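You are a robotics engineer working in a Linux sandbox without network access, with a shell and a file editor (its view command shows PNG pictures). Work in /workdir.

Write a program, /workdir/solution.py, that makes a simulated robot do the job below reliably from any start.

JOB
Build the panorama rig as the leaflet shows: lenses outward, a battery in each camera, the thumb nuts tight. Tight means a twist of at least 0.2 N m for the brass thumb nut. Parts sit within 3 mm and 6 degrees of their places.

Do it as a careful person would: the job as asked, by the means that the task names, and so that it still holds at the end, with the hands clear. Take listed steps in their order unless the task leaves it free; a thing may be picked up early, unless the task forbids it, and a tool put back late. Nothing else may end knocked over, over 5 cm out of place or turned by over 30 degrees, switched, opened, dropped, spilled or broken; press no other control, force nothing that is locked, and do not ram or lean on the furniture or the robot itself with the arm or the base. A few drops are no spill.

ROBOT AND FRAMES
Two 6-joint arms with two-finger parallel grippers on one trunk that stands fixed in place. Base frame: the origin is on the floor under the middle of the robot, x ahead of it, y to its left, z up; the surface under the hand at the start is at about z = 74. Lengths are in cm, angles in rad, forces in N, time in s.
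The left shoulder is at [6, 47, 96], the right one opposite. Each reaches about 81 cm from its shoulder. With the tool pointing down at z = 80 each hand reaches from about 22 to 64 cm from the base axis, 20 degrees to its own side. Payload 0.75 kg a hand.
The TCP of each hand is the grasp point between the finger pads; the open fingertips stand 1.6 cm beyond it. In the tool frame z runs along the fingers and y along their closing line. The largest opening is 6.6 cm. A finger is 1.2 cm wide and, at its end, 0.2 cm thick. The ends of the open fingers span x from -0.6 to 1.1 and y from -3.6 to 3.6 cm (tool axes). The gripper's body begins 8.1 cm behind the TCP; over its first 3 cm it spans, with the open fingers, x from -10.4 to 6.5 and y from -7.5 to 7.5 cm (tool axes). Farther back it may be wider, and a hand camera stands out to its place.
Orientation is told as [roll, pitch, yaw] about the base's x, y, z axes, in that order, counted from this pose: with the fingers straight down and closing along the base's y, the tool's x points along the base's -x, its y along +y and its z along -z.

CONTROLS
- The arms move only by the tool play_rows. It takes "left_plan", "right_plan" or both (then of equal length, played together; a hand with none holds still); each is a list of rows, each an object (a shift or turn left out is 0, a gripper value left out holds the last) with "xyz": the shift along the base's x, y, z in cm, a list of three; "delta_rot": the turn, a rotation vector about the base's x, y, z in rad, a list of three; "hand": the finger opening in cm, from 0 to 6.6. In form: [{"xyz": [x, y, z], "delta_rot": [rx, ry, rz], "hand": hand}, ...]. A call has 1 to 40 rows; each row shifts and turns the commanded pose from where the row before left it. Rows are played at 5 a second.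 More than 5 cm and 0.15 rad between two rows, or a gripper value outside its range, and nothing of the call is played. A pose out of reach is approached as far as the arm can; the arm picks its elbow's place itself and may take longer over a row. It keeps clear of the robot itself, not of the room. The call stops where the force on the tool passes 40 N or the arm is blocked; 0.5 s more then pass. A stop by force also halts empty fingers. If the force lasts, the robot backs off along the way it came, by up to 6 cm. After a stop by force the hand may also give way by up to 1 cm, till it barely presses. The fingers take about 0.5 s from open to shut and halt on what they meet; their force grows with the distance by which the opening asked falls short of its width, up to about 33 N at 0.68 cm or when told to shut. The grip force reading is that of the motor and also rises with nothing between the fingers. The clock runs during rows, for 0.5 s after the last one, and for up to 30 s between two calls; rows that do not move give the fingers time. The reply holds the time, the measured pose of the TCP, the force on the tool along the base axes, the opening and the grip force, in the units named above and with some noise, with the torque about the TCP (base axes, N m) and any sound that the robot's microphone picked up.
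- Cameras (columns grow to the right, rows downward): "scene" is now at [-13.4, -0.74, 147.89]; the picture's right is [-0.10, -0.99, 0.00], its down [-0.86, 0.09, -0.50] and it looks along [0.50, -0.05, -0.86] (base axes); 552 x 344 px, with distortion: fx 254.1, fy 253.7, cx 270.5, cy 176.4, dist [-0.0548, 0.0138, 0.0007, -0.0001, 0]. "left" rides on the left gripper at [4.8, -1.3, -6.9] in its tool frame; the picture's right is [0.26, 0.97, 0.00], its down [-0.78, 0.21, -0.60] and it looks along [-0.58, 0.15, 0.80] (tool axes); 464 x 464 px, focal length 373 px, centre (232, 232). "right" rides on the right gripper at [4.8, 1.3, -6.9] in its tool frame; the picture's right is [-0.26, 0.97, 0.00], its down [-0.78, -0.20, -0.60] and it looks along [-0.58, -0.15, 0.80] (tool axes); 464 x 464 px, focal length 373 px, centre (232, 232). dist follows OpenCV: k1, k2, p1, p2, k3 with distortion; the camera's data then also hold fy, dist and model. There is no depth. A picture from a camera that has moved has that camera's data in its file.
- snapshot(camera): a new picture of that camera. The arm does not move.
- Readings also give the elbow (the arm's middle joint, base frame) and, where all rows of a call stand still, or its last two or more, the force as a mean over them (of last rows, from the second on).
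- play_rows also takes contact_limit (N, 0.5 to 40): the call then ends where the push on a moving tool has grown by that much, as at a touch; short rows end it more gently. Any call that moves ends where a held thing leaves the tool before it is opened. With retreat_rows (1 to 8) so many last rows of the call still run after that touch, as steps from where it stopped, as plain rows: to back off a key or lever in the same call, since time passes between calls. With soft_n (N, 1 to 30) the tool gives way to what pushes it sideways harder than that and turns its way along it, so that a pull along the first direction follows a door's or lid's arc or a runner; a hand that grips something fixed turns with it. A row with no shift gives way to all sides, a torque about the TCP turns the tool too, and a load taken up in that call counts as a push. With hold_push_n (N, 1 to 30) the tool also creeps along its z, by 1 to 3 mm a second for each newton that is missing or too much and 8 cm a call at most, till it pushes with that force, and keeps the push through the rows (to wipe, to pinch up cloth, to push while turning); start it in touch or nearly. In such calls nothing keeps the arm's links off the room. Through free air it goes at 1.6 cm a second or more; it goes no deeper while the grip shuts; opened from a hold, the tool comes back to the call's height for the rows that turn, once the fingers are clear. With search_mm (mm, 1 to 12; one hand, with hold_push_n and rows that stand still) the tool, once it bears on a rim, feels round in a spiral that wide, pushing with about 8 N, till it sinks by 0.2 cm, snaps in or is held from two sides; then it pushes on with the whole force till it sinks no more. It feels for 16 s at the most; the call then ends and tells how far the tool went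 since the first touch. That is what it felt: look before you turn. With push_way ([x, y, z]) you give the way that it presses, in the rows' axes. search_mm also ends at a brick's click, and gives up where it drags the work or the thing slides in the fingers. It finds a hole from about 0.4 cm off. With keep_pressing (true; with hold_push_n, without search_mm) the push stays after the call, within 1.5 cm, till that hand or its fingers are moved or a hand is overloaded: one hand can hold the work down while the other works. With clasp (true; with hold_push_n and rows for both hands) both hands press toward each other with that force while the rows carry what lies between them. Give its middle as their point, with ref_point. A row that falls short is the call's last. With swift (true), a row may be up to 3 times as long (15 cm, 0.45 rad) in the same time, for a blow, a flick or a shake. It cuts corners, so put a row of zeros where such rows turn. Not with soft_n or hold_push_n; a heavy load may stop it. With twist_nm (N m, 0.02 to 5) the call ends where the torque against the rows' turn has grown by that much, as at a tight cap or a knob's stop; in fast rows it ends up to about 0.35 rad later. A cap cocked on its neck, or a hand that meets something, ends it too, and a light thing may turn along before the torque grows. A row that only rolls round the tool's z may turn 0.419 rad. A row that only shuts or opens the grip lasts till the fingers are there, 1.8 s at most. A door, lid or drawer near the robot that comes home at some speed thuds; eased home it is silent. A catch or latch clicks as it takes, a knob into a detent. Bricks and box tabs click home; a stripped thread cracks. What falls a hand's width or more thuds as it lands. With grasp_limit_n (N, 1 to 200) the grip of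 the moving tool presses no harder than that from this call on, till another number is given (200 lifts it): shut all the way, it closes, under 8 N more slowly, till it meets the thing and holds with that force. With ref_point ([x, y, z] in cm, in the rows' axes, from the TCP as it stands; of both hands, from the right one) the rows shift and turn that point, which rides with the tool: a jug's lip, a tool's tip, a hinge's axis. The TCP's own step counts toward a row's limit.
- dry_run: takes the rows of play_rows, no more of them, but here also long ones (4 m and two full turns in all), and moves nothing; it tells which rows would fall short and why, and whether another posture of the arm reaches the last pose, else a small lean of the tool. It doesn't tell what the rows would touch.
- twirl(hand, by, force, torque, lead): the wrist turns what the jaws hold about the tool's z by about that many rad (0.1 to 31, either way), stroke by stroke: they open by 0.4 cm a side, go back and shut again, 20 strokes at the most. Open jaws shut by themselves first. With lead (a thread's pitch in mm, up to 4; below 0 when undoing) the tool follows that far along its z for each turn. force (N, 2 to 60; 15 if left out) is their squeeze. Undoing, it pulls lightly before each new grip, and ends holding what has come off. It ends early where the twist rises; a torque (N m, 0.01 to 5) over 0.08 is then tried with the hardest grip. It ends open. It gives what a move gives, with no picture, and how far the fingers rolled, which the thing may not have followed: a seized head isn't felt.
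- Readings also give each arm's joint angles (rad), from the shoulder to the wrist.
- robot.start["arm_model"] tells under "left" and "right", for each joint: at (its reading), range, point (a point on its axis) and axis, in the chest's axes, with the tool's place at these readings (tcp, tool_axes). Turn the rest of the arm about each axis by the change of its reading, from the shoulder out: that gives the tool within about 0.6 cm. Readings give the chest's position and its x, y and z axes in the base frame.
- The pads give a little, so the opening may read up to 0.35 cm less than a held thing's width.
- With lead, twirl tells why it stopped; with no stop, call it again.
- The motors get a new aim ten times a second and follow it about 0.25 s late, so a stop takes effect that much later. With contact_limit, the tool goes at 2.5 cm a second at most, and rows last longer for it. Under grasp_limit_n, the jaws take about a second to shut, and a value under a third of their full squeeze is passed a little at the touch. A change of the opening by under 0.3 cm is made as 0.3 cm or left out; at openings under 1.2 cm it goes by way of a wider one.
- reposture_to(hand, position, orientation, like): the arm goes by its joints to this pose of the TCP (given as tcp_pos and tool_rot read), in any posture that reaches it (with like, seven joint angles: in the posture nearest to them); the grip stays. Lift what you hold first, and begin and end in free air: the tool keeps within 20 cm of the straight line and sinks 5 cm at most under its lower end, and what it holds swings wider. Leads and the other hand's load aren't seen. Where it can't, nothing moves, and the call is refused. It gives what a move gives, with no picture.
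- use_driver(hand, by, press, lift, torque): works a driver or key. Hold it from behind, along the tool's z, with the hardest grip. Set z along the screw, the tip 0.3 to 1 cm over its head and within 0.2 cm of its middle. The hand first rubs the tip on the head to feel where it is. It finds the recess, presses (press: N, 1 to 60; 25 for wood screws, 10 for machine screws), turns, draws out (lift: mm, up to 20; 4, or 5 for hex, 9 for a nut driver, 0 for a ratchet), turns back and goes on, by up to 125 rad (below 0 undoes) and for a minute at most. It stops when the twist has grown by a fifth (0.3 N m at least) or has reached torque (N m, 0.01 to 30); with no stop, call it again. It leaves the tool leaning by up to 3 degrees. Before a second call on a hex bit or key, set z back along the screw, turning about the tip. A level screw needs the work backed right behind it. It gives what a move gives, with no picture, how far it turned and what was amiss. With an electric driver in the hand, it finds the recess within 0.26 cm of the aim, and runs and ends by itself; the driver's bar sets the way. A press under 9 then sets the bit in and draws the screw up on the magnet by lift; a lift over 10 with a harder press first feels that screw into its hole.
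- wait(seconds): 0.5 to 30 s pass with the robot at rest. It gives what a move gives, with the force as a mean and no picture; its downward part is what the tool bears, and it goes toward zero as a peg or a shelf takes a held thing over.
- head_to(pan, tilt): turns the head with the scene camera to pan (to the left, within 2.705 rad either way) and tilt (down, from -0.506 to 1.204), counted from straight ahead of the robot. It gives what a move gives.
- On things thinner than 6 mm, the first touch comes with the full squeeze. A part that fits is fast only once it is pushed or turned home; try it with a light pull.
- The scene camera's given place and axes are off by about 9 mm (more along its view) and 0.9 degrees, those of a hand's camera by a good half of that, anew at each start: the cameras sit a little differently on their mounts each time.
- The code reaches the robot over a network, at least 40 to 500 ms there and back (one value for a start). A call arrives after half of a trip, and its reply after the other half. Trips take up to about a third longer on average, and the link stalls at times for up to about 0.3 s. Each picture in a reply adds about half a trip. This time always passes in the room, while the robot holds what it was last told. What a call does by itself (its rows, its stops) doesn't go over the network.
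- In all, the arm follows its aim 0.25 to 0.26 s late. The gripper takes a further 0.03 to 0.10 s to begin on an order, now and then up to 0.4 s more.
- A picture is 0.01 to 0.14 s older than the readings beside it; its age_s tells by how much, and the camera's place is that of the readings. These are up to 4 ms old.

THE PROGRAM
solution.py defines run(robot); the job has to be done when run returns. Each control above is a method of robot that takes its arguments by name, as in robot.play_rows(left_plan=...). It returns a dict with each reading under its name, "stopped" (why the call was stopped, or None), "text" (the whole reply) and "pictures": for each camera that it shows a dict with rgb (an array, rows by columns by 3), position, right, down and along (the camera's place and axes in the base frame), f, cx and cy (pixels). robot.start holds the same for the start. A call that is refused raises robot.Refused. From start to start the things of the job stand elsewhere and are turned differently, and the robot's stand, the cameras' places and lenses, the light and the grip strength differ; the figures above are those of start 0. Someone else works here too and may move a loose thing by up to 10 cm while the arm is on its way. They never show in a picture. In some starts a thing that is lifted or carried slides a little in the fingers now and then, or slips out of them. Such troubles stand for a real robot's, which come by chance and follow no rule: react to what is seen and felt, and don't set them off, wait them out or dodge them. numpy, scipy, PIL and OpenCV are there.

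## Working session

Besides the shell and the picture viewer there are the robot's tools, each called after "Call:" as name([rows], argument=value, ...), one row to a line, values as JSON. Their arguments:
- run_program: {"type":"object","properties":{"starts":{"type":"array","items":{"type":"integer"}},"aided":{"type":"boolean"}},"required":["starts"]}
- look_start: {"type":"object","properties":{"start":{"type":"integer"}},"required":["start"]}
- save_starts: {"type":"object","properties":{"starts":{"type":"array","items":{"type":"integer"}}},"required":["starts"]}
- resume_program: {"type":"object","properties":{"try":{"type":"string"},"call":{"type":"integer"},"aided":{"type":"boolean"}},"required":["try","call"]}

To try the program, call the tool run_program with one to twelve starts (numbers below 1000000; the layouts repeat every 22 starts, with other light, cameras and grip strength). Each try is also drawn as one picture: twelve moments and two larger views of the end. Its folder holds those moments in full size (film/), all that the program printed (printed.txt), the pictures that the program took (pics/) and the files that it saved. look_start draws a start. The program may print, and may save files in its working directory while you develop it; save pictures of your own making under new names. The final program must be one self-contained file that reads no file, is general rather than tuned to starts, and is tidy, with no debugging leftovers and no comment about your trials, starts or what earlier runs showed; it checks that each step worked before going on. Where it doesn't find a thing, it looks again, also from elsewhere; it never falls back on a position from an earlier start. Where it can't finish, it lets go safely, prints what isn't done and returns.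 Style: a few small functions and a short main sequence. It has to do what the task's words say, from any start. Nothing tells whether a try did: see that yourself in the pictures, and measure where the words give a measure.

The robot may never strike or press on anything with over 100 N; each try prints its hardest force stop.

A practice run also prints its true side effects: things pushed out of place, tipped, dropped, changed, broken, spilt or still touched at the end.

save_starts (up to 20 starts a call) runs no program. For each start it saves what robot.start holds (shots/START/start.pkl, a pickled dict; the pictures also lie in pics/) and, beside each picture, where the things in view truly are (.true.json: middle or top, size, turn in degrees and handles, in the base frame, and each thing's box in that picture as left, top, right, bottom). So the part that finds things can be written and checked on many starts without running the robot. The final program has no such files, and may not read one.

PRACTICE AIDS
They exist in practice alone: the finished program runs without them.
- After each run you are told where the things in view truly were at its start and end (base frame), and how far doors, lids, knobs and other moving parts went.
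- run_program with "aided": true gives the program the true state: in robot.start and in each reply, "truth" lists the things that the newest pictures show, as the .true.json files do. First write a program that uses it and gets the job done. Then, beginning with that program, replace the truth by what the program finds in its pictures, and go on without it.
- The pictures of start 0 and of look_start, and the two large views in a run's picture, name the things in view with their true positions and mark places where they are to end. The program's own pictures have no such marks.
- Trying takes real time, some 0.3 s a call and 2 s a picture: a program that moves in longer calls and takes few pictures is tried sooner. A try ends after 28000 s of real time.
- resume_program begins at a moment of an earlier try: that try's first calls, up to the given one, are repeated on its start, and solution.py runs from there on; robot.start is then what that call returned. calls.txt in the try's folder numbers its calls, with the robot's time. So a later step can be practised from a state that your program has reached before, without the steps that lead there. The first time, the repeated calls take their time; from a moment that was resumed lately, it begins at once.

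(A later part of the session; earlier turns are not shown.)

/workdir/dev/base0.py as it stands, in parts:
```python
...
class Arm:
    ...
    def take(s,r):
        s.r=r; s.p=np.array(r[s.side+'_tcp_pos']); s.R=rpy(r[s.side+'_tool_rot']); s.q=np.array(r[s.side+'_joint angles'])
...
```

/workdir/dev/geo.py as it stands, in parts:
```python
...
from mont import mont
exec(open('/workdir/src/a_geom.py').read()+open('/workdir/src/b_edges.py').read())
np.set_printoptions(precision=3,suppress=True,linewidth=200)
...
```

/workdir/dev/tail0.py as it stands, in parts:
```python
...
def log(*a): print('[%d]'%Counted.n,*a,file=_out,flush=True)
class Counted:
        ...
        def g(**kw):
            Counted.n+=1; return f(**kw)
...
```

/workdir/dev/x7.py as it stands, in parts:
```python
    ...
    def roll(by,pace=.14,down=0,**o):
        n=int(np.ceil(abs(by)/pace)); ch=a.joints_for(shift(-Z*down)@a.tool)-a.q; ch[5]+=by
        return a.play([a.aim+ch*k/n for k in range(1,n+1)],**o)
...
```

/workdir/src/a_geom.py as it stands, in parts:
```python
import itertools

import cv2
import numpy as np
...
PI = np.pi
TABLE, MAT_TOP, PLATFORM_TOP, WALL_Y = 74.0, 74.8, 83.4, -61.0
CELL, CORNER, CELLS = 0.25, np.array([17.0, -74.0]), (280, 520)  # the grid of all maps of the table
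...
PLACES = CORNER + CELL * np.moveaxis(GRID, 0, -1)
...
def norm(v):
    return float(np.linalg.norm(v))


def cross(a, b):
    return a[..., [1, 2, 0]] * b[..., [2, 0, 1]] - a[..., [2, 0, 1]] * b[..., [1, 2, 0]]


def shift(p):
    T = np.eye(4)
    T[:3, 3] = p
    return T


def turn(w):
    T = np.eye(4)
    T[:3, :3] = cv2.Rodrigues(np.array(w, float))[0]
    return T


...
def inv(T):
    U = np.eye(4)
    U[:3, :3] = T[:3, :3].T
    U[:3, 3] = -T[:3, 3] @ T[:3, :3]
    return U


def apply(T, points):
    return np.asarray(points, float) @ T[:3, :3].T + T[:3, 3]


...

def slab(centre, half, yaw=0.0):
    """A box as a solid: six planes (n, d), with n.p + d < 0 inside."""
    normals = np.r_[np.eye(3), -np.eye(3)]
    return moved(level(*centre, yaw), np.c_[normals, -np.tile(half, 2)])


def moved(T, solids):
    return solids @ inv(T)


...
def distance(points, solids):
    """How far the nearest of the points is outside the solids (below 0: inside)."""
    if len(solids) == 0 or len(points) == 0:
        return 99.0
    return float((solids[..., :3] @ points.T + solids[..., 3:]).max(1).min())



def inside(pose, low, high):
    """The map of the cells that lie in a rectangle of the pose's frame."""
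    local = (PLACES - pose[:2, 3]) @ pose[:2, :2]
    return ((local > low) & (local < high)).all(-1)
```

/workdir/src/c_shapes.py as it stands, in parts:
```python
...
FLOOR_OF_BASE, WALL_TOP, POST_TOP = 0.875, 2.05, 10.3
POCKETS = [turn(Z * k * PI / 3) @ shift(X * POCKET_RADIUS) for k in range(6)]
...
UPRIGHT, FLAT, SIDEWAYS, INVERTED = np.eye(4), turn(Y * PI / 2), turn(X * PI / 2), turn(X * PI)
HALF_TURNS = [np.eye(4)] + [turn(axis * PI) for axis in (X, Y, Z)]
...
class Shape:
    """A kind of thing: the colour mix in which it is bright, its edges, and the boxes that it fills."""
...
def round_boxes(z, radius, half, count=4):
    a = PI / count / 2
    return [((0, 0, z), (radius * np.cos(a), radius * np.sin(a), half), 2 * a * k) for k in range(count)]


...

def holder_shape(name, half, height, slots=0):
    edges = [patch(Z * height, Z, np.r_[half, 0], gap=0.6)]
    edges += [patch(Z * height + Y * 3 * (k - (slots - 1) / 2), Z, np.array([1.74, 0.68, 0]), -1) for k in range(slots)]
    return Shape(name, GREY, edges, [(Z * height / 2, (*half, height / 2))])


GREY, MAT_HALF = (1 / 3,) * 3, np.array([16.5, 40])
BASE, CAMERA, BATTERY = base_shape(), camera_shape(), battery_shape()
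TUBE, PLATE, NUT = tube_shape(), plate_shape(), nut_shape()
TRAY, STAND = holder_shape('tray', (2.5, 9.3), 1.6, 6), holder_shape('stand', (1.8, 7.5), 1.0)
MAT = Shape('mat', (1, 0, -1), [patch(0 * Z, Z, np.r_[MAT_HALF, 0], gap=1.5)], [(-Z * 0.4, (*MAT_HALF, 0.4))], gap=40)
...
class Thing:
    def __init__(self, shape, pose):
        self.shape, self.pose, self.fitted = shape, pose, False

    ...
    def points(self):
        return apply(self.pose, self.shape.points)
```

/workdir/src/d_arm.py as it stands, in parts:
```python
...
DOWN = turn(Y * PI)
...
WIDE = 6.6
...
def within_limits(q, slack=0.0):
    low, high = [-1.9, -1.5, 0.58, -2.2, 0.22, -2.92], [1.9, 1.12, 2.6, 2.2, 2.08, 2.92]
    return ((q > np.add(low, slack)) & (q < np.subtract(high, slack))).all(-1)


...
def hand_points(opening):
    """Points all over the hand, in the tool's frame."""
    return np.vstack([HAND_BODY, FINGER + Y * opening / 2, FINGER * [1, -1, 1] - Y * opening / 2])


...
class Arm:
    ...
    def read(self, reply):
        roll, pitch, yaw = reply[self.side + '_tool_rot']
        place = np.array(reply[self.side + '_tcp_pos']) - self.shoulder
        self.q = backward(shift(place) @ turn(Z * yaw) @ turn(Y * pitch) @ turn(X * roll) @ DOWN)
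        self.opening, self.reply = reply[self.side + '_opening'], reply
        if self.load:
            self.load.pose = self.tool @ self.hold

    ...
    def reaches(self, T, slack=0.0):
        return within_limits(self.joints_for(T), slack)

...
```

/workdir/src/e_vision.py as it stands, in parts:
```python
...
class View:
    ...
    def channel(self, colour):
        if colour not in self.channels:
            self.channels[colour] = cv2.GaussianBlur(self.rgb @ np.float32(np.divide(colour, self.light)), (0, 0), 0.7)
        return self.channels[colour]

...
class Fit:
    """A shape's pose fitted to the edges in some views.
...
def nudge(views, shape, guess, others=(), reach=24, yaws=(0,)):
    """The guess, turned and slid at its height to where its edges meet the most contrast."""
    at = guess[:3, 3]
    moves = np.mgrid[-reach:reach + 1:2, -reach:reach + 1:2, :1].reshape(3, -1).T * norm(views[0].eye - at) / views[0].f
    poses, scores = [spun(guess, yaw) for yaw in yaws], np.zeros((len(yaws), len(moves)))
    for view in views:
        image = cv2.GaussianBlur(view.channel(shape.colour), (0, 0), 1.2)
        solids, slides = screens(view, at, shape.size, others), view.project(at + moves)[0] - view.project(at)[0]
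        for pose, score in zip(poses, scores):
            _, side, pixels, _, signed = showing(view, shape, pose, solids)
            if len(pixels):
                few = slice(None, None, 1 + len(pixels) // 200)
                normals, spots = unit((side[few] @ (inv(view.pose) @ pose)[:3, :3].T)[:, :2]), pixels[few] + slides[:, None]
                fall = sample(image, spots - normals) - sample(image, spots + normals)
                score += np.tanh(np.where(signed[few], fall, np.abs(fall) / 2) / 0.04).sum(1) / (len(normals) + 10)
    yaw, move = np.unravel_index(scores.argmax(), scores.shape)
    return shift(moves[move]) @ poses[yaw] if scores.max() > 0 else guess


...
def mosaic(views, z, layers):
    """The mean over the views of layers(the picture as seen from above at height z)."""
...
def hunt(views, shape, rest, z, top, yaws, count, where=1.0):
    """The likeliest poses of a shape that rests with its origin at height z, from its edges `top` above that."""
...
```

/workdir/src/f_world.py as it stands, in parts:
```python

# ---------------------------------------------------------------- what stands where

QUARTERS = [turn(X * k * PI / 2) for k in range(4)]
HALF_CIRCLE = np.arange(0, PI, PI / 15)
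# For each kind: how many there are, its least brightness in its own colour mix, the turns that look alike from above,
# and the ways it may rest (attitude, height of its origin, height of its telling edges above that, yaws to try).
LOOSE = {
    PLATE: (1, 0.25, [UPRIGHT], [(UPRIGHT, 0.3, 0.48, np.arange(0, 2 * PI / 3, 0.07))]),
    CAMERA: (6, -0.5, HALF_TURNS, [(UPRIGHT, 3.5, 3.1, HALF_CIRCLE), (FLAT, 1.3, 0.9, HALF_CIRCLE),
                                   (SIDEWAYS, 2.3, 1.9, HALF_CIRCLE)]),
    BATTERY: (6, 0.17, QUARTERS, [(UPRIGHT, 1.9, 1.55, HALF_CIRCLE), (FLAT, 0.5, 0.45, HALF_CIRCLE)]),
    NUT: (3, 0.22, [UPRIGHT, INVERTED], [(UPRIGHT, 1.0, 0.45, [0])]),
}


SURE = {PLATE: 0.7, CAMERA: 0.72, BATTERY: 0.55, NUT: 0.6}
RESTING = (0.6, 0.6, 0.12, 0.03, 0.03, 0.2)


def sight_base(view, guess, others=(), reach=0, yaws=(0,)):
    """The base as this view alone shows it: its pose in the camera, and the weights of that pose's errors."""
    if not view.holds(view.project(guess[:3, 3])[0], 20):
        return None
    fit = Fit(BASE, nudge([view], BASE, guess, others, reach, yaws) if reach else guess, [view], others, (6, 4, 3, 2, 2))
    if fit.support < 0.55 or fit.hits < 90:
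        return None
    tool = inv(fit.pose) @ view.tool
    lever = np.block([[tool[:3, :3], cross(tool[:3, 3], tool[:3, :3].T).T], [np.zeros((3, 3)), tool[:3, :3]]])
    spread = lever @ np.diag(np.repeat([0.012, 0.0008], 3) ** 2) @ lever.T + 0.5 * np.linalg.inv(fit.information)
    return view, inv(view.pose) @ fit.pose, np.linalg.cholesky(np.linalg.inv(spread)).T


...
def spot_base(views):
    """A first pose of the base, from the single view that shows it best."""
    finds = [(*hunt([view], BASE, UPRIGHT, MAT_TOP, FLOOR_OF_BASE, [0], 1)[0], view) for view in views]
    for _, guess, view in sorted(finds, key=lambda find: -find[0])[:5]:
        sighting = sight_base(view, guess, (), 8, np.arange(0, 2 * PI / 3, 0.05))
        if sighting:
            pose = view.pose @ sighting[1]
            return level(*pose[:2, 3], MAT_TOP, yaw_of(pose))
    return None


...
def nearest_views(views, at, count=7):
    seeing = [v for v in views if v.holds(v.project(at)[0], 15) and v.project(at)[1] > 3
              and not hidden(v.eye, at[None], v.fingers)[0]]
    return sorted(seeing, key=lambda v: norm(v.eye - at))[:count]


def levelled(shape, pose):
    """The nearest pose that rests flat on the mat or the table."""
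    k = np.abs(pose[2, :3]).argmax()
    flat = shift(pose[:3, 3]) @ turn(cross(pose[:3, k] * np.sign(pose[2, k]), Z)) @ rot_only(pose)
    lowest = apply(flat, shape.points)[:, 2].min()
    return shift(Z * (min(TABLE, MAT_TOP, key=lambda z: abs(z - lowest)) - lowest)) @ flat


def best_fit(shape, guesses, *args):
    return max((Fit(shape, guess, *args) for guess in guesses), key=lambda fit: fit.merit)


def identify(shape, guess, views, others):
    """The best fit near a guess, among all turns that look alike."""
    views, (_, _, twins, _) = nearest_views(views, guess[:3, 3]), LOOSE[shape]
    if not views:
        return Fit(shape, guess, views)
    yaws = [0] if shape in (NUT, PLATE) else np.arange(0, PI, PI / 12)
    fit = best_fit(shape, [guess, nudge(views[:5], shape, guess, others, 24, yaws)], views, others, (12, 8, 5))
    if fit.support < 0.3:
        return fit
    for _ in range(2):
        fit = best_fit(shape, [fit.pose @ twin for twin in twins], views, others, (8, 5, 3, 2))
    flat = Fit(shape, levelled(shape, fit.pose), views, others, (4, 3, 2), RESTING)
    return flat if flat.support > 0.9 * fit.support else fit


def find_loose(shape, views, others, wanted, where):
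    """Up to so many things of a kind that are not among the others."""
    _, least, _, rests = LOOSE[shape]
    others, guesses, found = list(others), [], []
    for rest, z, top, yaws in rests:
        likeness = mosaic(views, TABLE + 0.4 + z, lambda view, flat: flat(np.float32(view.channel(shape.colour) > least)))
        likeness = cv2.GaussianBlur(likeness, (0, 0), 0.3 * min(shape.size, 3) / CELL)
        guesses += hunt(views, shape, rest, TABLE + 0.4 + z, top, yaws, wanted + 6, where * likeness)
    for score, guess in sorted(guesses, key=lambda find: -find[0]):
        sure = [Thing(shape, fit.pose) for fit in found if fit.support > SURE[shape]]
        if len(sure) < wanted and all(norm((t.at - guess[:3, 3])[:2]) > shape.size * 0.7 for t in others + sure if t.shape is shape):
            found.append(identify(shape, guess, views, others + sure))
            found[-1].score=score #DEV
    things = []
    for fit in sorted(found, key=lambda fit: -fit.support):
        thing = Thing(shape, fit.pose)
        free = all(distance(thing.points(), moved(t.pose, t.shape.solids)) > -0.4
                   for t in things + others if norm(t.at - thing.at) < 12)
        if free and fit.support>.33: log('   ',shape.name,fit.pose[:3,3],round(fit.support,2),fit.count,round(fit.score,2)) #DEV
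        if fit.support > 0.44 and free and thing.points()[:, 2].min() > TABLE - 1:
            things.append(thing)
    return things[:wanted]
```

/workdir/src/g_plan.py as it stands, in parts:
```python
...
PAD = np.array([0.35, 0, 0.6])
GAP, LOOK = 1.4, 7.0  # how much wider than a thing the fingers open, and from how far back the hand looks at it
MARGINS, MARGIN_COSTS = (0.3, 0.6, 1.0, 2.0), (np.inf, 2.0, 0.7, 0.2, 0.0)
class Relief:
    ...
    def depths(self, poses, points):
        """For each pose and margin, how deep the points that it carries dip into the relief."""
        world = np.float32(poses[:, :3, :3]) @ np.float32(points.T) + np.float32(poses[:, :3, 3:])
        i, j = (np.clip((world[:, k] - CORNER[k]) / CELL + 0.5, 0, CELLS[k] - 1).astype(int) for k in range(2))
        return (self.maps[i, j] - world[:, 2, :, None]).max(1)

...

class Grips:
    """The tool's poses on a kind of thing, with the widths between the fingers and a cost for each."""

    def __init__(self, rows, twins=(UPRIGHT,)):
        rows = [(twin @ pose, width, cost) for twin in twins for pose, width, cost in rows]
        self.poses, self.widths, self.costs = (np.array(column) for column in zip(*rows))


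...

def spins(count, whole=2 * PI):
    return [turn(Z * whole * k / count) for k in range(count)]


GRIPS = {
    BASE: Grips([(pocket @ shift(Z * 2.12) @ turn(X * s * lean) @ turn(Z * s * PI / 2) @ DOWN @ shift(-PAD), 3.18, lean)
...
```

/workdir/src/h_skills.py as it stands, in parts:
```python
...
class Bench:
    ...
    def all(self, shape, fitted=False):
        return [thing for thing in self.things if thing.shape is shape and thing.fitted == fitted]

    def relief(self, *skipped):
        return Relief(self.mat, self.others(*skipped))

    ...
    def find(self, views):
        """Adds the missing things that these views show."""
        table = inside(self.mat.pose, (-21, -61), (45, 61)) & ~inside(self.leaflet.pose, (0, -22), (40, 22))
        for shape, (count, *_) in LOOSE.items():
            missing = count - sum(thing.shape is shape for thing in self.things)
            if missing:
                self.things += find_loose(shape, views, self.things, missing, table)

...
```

View /workdir/view/a.png

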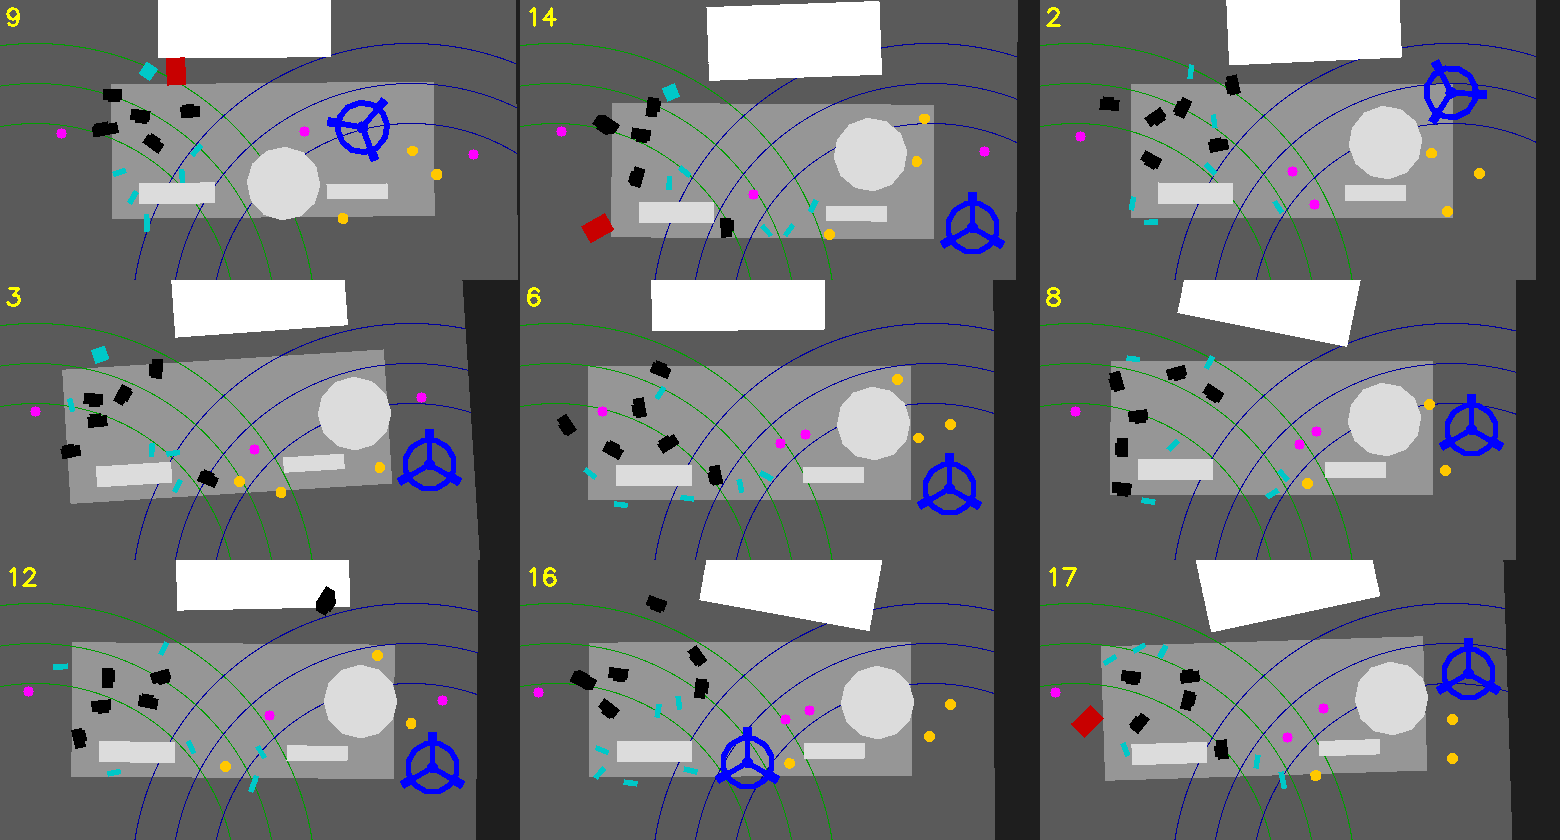

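```bash
cd /workdir && cp -r src src_old && python3 - <<'EOF'
import re
def sub(f,a,b,n=1):
    s=open(f).read(); assert a in s,(f,a); open(f,'w').write(s.replace(a,b,n))
sub('src/a_geom.py','import itertools\n','import itertools\nfrom collections import namedtuple\n')
sub('src/a_geom.py','min())\n\n\n\ndef inside','min())\n\n\ndef inside')
sub('src/a_geom.py','''def inside(pose, low, high):
    """The map of the cells that lie in a rectangle of the pose's frame."""
    local = (PLACES - pose[:2, 3]) @ pose[:2, :2]
    return ((local > low) & (local < high)).all(-1)
''','''def inside(pose, low, high):
    """The map of the cells that lie in a rectangle of the pose's frame."""
    local = (PLACES - pose[:2, 3]) @ pose[:2, :2]
    return ((local > low) & (local < high)).all(-1)


def away(point):
    """The map of the distances from a point."""
    return np.linalg.norm(PLACES - point[:2], axis=-1)


def cell_of(point):
    return tuple(np.clip((point[:2] - CORNER) / CELL + 0.5, 0, np.subtract(CELLS, 1)).astype(int))


def cheapest(costs):
    return np.unravel_index(costs.argmin(), costs.shape)

''')
sub('src/a_geom.py','''def slab(''','''def spins(count, whole=2 * PI):
    return [turn(Z * whole * k / count) for k in range(count)]


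def slab(''')
sub('src/c_shapes.py','''def holder_shape(name, half, height, slots=0):''','''def holder_shape(name, half, height, slots=0, pegs=()):''')
sub('src/c_shapes.py','''[(Z * height / 2, (*half, height / 2))])''','''[(Z * height / 2, (*half, height / 2))] + [((0, y, 2), (0.2, 0.2, 2)) for y in pegs])''')
sub('src/c_shapes.py',"GREY, MAT_HALF = (1 / 3,) * 3, np.array([16.5, 40])","GREY, MAT_HALF, PEGS = (1 / 3,) * 3, np.array([16.5, 40]), (-5, 0, 5)")
sub('src/c_shapes.py',"holder_shape('stand', (1.8, 7.5), 1.0)","holder_shape('stand', (1.8, 7.5), 1.0, pegs=PEGS)\nRIG = Shape('rig', GREY, [BASE.edges], round_boxes(5.5, 9.2, 5.5), gap=9)")
sub('src/c_shapes.py',"self.shape, self.pose, self.fitted = shape, pose, False","self.shape, self.pose = shape, pose\n        self.fitted, self.failed_grips, self.times_parked = False, [], 0")
sub('src/c_shapes.py',"""        return apply(self.pose, self.shape.points)
""","""        return apply(self.pose, self.shape.points)

    def gap_to(self, other):
        return distance(np.vstack([self.at, self.points()]), moved(other.pose, other.shape.solids))
""")
sub('src/d_arm.py','[-1.9, -1.5, 0.58, -2.2, 0.22, -2.92], [1.9, 1.12, 2.6, 2.2, 2.08, 2.92]','[-1.9, -1.5, 0.55, -2.2, 0.22, -2.92], [1.9, 1.19, 2.6, 2.2, 2.08, 2.92]')

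s=open('src/f_world.py').read()
head='''
# ---------------------------------------------------------------- what stands where

HALF_CIRCLE, THIRD_CIRCLE = np.arange(0, PI, PI / 15), np.arange(0, 2 * PI / 3, 0.06)
RESTING = (0.6, 0.6, 0.12, 0.03, 0.03, 0.2)
# For each kind: how many there are, the support from which a find is sure, its least brightness in its own colour mix,
# the turns that look alike from above, the yaws that look different, and the ways it may rest (attitude, height of
# its origin, height of its telling edges above that).
Kind = namedtuple('Kind', 'count sure brightness twins yaws rests')
KINDS = {
    BASE: Kind(1, 0.6, 0, [UPRIGHT], THIRD_CIRCLE, [(UPRIGHT, 0.4, FLOOR_OF_BASE)]),
    PLATE: Kind(1, 0.65, 0.25, [UPRIGHT], THIRD_CIRCLE, [(UPRIGHT, 0.3, 0.48)]),
    CAMERA: Kind(6, 0.68, -0.5, HALF_TURNS, HALF_CIRCLE, [(UPRIGHT, 3.5, 3.1), (FLAT, 1.3, 0.9), (SIDEWAYS, 2.3, 1.9)]),
    BATTERY: Kind(6, 0.55, 0.17, [turn(X * k * PI / 2) for k in range(4)], HALF_CIRCLE,
                  [(UPRIGHT, 1.9, 1.55), (FLAT, 0.5, 0.45)]),
    NUT: Kind(3, 0.6, 0.22, [UPRIGHT, INVERTED], [0], [(UPRIGHT, 1.0, 0.45)]),
    TUBE: Kind(3, 0.6, 0, [UPRIGHT], HALF_CIRCLE, [(FLAT, 0.7, 0), (UPRIGHT, 4.2, 3.72)]),
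}


'''
mid=s[s.index('def sight_base'):s.index('def identify')].replace("np.arange(0, 2 * PI / 3, 0.05)","THIRD_CIRCLE")
tail='''def identify(shape, guess, views, others):
    """The best fit near a guess, among all turns that look alike."""
    views, kind = nearest_views(views, guess[:3, 3]), KINDS[shape]
    if not views:
        return Fit(shape, guess, views)
    best = None
    for reach in (24, 60):
        fit = best_fit(shape, [guess, nudge(views[:5], shape, guess, others, reach, kind.yaws)], views, others, (12, 8, 5))
        for _ in range(2 * (fit.support > 0.3)):
            fit = best_fit(shape, [fit.pose @ twin for twin in kind.twins], views, others, (8, 5, 3, 2))
        flat = Fit(shape, levelled(shape, fit.pose), views, others, (4, 3, 2), RESTING)
        fit = flat if flat.support > 0.9 * fit.support else fit
        best = fit if best is None or fit.support > best.support else best
        if not 0.3 < best.support < kind.sure:
            break
    return best


def find_loose(shape, views, others, wanted, where, hints=()):
    """Fits of things of a kind that are not among the others, the best first."""
    kind, guesses, fits = KINDS[shape], [(9, hint) for hint in hints], []
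    for rest, z, top in kind.rests:
        z += TABLE + 0.4
        likeness = mosaic(views, z, lambda view, flat: flat(np.float32(view.channel(shape.colour) > kind.brightness)))
        likeness = cv2.GaussianBlur(likeness, (0, 0), 0.3 * min(shape.size, 3) / CELL)
        guesses += hunt(views, shape, rest, z, top, kind.yaws, wanted + 6, where * likeness)
    for _, guess in sorted(guesses, key=lambda find: -find[0]):
        sure = [Thing(shape, fit.pose) for fit in fits if fit.support > kind.sure]
        known = [thing for thing in others + sure if thing.shape is shape]
        if len(sure) < wanted and all(norm((thing.at - guess[:3, 3])[:2]) > shape.size * 0.7 for thing in known):
            fit = identify(shape, guess, views, others + sure)
            thing = Thing(shape, fit.pose)
            if (fit.support > 0.3 and where[cell_of(thing.at)] and thing.points()[:, 2].min() > TABLE - 1
                    and all(thing.gap_to(other) > -0.4 for other in others + sure if norm(other.at - thing.at) < 12)):
                fits.append(fit)
                log('   ',shape.name,fit.pose[:3,3],round(fit.support,2),fit.count,round(np.degrees(np.arccos(fit.pose[2,2])))) #DEV
    return sorted(fits, key=lambda fit: -fit.support)

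'''
open('src/f_world.py','w').write(head+mid+tail)
sub('src/e_vision.py','''    moves = np.mgrid[-reach:reach + 1:2, -reach:reach + 1:2, :1].reshape(3, -1).T * norm(views[0].eye - at) / views[0].f
''','''    steps = slice(-reach, reach + 1, 2 + reach // 50)
    moves = np.mgrid[steps, steps, :1].reshape(3, -1).T * norm(views[0].eye - at) / views[0].f
''')
sub('src/e_vision.py','np.unravel_index(scores.argmax(), scores.shape)','cheapest(-scores)')

s=open('src/g_plan.py').read()
open('src/g_plan.py','w').write(s[:s.index('class Grips')]+'''# The tool's pose on a thing, the width that the shut fingers hold, the span that the open ones must clear, and a cost.
Grip = namedtuple('Grip', 'pose width span cost')


def pinches(point, axis, width, backs=(0,), cost=0.0):
    """Grips from all round a closing axis, with the pads at a point or so far back from it."""
    grips = []
    for angle, y, back in itertools.product(np.arange(24) * PI / 12, (axis, -axis), backs):
        z, T = np.cos(angle) * np.roll(axis, 1) + np.sin(angle) * np.roll(axis, 2), shift(point)
        T[:3, :3] = np.transpose([cross(y, z), y, z])
        grips.append(Grip(T @ shift(-PAD - Z * back), width, width, cost + 0.4 * back))
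    return grips


def repeated(grips, twins):
    return [grip._replace(pose=twin @ grip.pose) for twin in twins for grip in grips]


GRIPS = {
    BASE: repeated([Grip(pocket @ shift(Z * 2.12) @ turn(X * s * lean) @ turn(Z * s * PI / 2) @ DOWN @ shift(-PAD),
                         3.18, 3.18, lean) for pocket, s in zip(POCKETS, (1, -1)) for lean in (0.25, 0.35, 0.45, 0.51)],
                   spins(3)),
    CAMERA: pinches((0.3, 0.4, 1.55), X, 3.1) + pinches(0 * Z, Y, 4.6, (0, 0.5)) + pinches(1.8 * Z, Y, 4.6),
    BATTERY: (pinches(1.05 * Z, X, 1.1) + pinches(0 * Z, X, 1.1, cost=0.1)
              + pinches(0 * Z, Y, 3.2, (0, 0.65, 0.9)) + pinches(0 * Z, Z, 3.4, (0, 0.65, 0.9))),
    TUBE: repeated(pinches(2.8 * Z, X, 1.4) + pinches(1.6 * Z, X, 1.4, (0.5, 0.8)), spins(8, PI)),
    PLATE: repeated(pinches(2.0 * Z, X, 2.8), spins(12, PI)),
    NUT: repeated(pinches(0 * Z, X, 2.6, (0.15, 0.65)), spins(8, PI)),
}
# Closing axis, width, and the values of x, y and z to which the fingertips may come.
FACES = {
    CAMERA: [(X, 3.1, ([0.3], [-0.2, 0.4, 1], [0.95, 1.55, 2.15])),
             (Y, 4.6, ([-0.4, 0, 0.4], [0], [-2.3, -1.2, 0, 1.2, 2.3]))],
    BATTERY: [(X, 1.1, ([0], [-1, 0, 1], [-1.1, 0, 1.1])), (Y, 3.2, ([-0.15, 0, 0.15], [0], [-1, 0, 1])),
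              (Z, 3.4, ([-0.15, 0, 0.15], [-0.9, 0, 0.9], [0]))],
}


def rough_grips(thing):
    """More grips for a thing that is hard to reach: near its edges, and askew about the vertical."""
    grips, up = [], thing.pose[2, :3]
    for axis, width, lattice in FACES.get(thing.shape, []):
        for point in np.array([*itertools.product(*lattice)]):
            pinched = [g for g in pinches(point, axis, width, (0.8,)) if up @ g.pose[:3, 2] < -0.3 and abs(up @ axis) < 0.5]
            for grip, skew in itertools.product(pinched, (0, -0.2, 0.2, -0.4, 0.4)):
                pose = shift(point) @ turn(up * skew) @ shift(-point) @ grip.pose
                x, y, z = apply(inv(pose), thing.shape.points).T
                y = y[(z < 1.8) & (np.abs(x - 0.37) < 1.3 - 0.33 * z)]
                grips.append(Grip(pose @ shift(Y * (y.max() + y.min()) / 2), width, np.ceil(np.ptp(y) * 4) / 4,
                                  1 + 0.4 * norm(point) + 5 * abs(skew)))
    return [grip for grip in grips if grip.span < WIDE - 0.8]


def grip_costs(arm, grips, poses, relief, upright=1.0):
    """For each pose of a thing and each grip, the cost of having the open hand there; infinite where it cannot be."""
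    holds, _, spans, extras = (np.array(column) for column in zip(*grips))
    tools = np.reshape(poses, (len(poses), 1, 4, 4)) @ holds
    leans = np.arccos(np.clip(-tools[..., 2, 2], -1, 1))
    costs, able = np.full(leans.shape, np.inf), leans < 1.25
    able[able] = arm.reaches(tools[able], 0.02) & arm.reaches(tools[able] @ shift(-Z * LOOK), -0.05)
    for span in np.unique(spans):
        pairs, points = np.argwhere(able & (spans == span)), hand_points(min(span + GAP, WIDE))
        for k in range(0, len(pairs), 400):
            some = tuple(pairs[k:k + 400].T)
            clear = (relief.depths(tools[some], points) < 0).sum(1)
            costs[some] = 1 + np.take(MARGIN_COSTS, clear) + ~arm.reaches(tools[some], 0.1)
    return costs + upright * leans * (0.5 + leans) + extras


def pick_costs(arms, grips, thing, relief):
    """The costs, for each arm and grip, of taking a thing where it lies; grips like those that failed cost more."""
    holds = np.array([grip.pose for grip in grips])
    failures = sum(np.abs(holds - failed.pose).sum((1, 2)) < 1.5 for failed in thing.failed_grips)
    return np.vstack([grip_costs(arm, grips, [thing.pose], relief) for arm in arms]) + 2.5 * failures


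Leg = namedtuple('Leg', 'thing arm grip pose goal')


def route(arms, grips, starts, stops, goals, relief, fitter=None):
    """The first leg of the cheapest way for one of some things to one of the goals, with regrasps at the stops.

    `starts` pairs each thing with its pick costs. Only the `fitter`, if given, may end the way, and it should not
    lean there. The leg's goal is that goal's number, or None if it ends at a stop.
    """
    def at_goals(arm):
        return grip_costs(arm, grips, goals, relief, 12.0 if fitter else 1.0) + (0 if fitter in (None, arm) else np.inf)

    poses, first = [*goals, *stops], len(goals)
    costs = np.array([np.vstack([at_goals(arm), grip_costs(arm, grips, stops, relief)]) for arm in arms])
    to_go = np.r_[np.zeros(first), np.full(len(stops), np.inf)]
    for _ in range(4):
        onward = (costs + to_go[:, None]).min(1, keepdims=True)
        to_go[first:] = 2 + (costs + onward).min((0, 2))[first:]
    totals = np.array([picks[:, None] for _, picks in starts]) + costs + to_go[:, None]
    start, arm, place, grip = cheapest(totals)
    log('route',starts[0][0].shape.name,totals.min((1,2,3))) #DEV
    if np.isinf(totals.min()):
        return None
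    return Leg(starts[start][0], arms[arm], grips[grip], poses[place], place if place < first else None)


def resting(shape, spots, attitudes, relief):
    """Poses in which a thing stands free at the spots."""
    poses = np.array([shift(spot - Z * apply(attitude, shape.points)[:, 2].min()) @ spin @ attitude
                      for spot in spots for attitude in attitudes for spin in spins(12)]).reshape(-1, 4, 4)
    return list(poses[relief.depths(shift(Z * 0.2) @ poses, shape.points)[:, 2] < 0])
''')
EOF
grep -h "refit" -B0 runs/016_start1/log.txt | tail -40 | cut -c1-110 | awk 'NR%2==0' ; grep -h "down\|peck\|ready\|search" runs/017_start1/log.txt | cut -c1-150
```

```text
[368]   refit battery 0.69 61 [-0.05  0.06 -0.02] [0.5  3.25 0.53]
[380]   refit battery 0.85 42 [ 0.03  0.04 -0.03] [-0.14 -2.46  0.61]
[383]   refit battery 0.83 30 [ 0.03 -0.01 -0.03] [ 0.04 -0.03 -0.43]
[394]   refit camera 0.79 37 [0.   0.03 0.  ] [ 0.02  0.   -0.06]
[400]   refit battery 0.77 17 [ 0.01 -0.05 -0.18] [ 0.09 -0.01  0.2 ]
[403]   refit battery 0.88 42 [ 0.08  0.01 -0.02] [ 1.49 -0.97  1.4 ]
[415]   refit battery 0.86 42 [ 0.06  0.06 -0.03] [-0.21 -2.15  0.13]
[418]   refit battery 0.86 42 [-0.05  0.   -0.02] [ 0.02  1.52 -0.67]
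[425]   refit camera 0.73 39 [-0.    0.03  0.  ] [0.01 0.02 0.05]
[432]   refit battery 0.78 18 [-0.04  0.03 -0.08] [ 0.01 -0.03  0.61]
[435]   refit battery 0.91 54 [ 0.03 -0.01 -0.02] [ 0.45 -0.67  0.83]
[446]   refit battery 0.82 54 [ 0.01  0.04 -0.03] [-0.32 -1.52  1.69]
[449]   refit battery 0.81 30 [ 0.01  0.11 -0.02] [ 0.18  0.02 -1.66]
[457]   refit camera 0.50 46 [-0.05  0.    0.  ] [0.03 0.03 0.09]
[467]   refit battery 0.77 17 [-0.01 -0.01 -0.12] [-0.01 -0.02 -0.58]
[470]   refit battery 0.90 54 [ 0.01  0.08 -0.03] [ 0.5   0.42 -0.  ]
[482]   refit battery 0.85 54 [ 0.03  0.09 -0.03] [-0.18 -1.4   1.3 ]
[485]   refit battery 0.87 42 [-0.02  0.01 -0.02] [ 0.02  0.81 -1.38]
[492]   refit camera 0.74 40 [ 0.03  0.   -0.  ] [-0.01 -0.01  0.03]
[498]   refit battery 0.77 18 [-0.04  0.02  0.04] [-0.03 -0.    1.05]
[512]     ready off mm [ 0.33 -0.26  4.67] rot [ 0.03 -0.5  -0.16] F [8.4, 4.2, -1.1] None
[513]     peck off mm [ 0.05 -0.4  -6.74] rot [-0.07  0.07 -0.2 ] F [0.6, 0.5, 3.6] None
[514]     down off mm [  0.54  -0.18 -81.28] rot [ 0.03  0.11 -0.04] F [1.6, 0.7, 2.2] None
[528]     ready off mm [0.47 0.55 2.72] rot [-0.15 -0.17  0.43] F [-8.3, -1.3, -0.8] None
[529]     peck off mm [ 0.41  0.98 -5.29] rot [ 0.05  0.03 -0.07] F [0.2, 1.2, 4.3] None
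[530]     down off mm [ -1.04  -0.81 -81.66] rot [ 0.05  0.4  -0.32] F [-1.2, 0.2, 3.6] None
[543]     ready off mm [-0.23 -0.49  4.17] rot [ 0.12 -0.03  0.04] F [11.2, 4.3, 0.5] None
[544]     peck off mm [ 0.82  0.12 -3.64] rot [ 0.29 -0.3   0.12] F [2.3, -0.6, 2.9] None
[545]     down off mm [  1.72   0.28 -82.4 ] rot [ 0.33 -0.33  0.29] F [1.6, 0.2, 3.4] None
[561]     ready off mm [ 0.96 -0.3   3.71] rot [-0.21  0.26 -0.18] F [0.3, 1.0, -4.8] None
[562]     peck off mm [ 1.87  0.31 -2.08] rot [ 0.19 -0.64 -0.22] F [-2.3, -1.1, 7.9] None
[563]     ready off mm [ 0.66 -0.    3.41] rot [-0.21  0.26 -0.18] F [-2.0, -1.4, -5.7] None
[564]     peck off mm [ 2.52  1.05 -1.48] rot [ 0.28 -0.55 -0.16] F [-4.4, -1.1, 7.7] None
[565]     search off mm [  1.51   0.62 -18.37] rot [0.11 0.06 0.15] F [1.8, 1.9, 2.6] stopped in row 3 (right hand): it sank and bears again, or is he
[566]     down off mm [  1.51   0.62 -18.37] rot [0.11 0.06 0.15] F [-0.4, 0.7, 6.7] None
[580]     ready off mm [-0.16  0.29  3.4 ] rot [-0.24  0.03  0.23] F [-7.3, -1.6, -0.3] None
[581]     peck off mm [-0.3  -0.06 -6.61] rot [-0.02  0.05 -0.1 ] F [0.7, 1.1, 2.8] None
```

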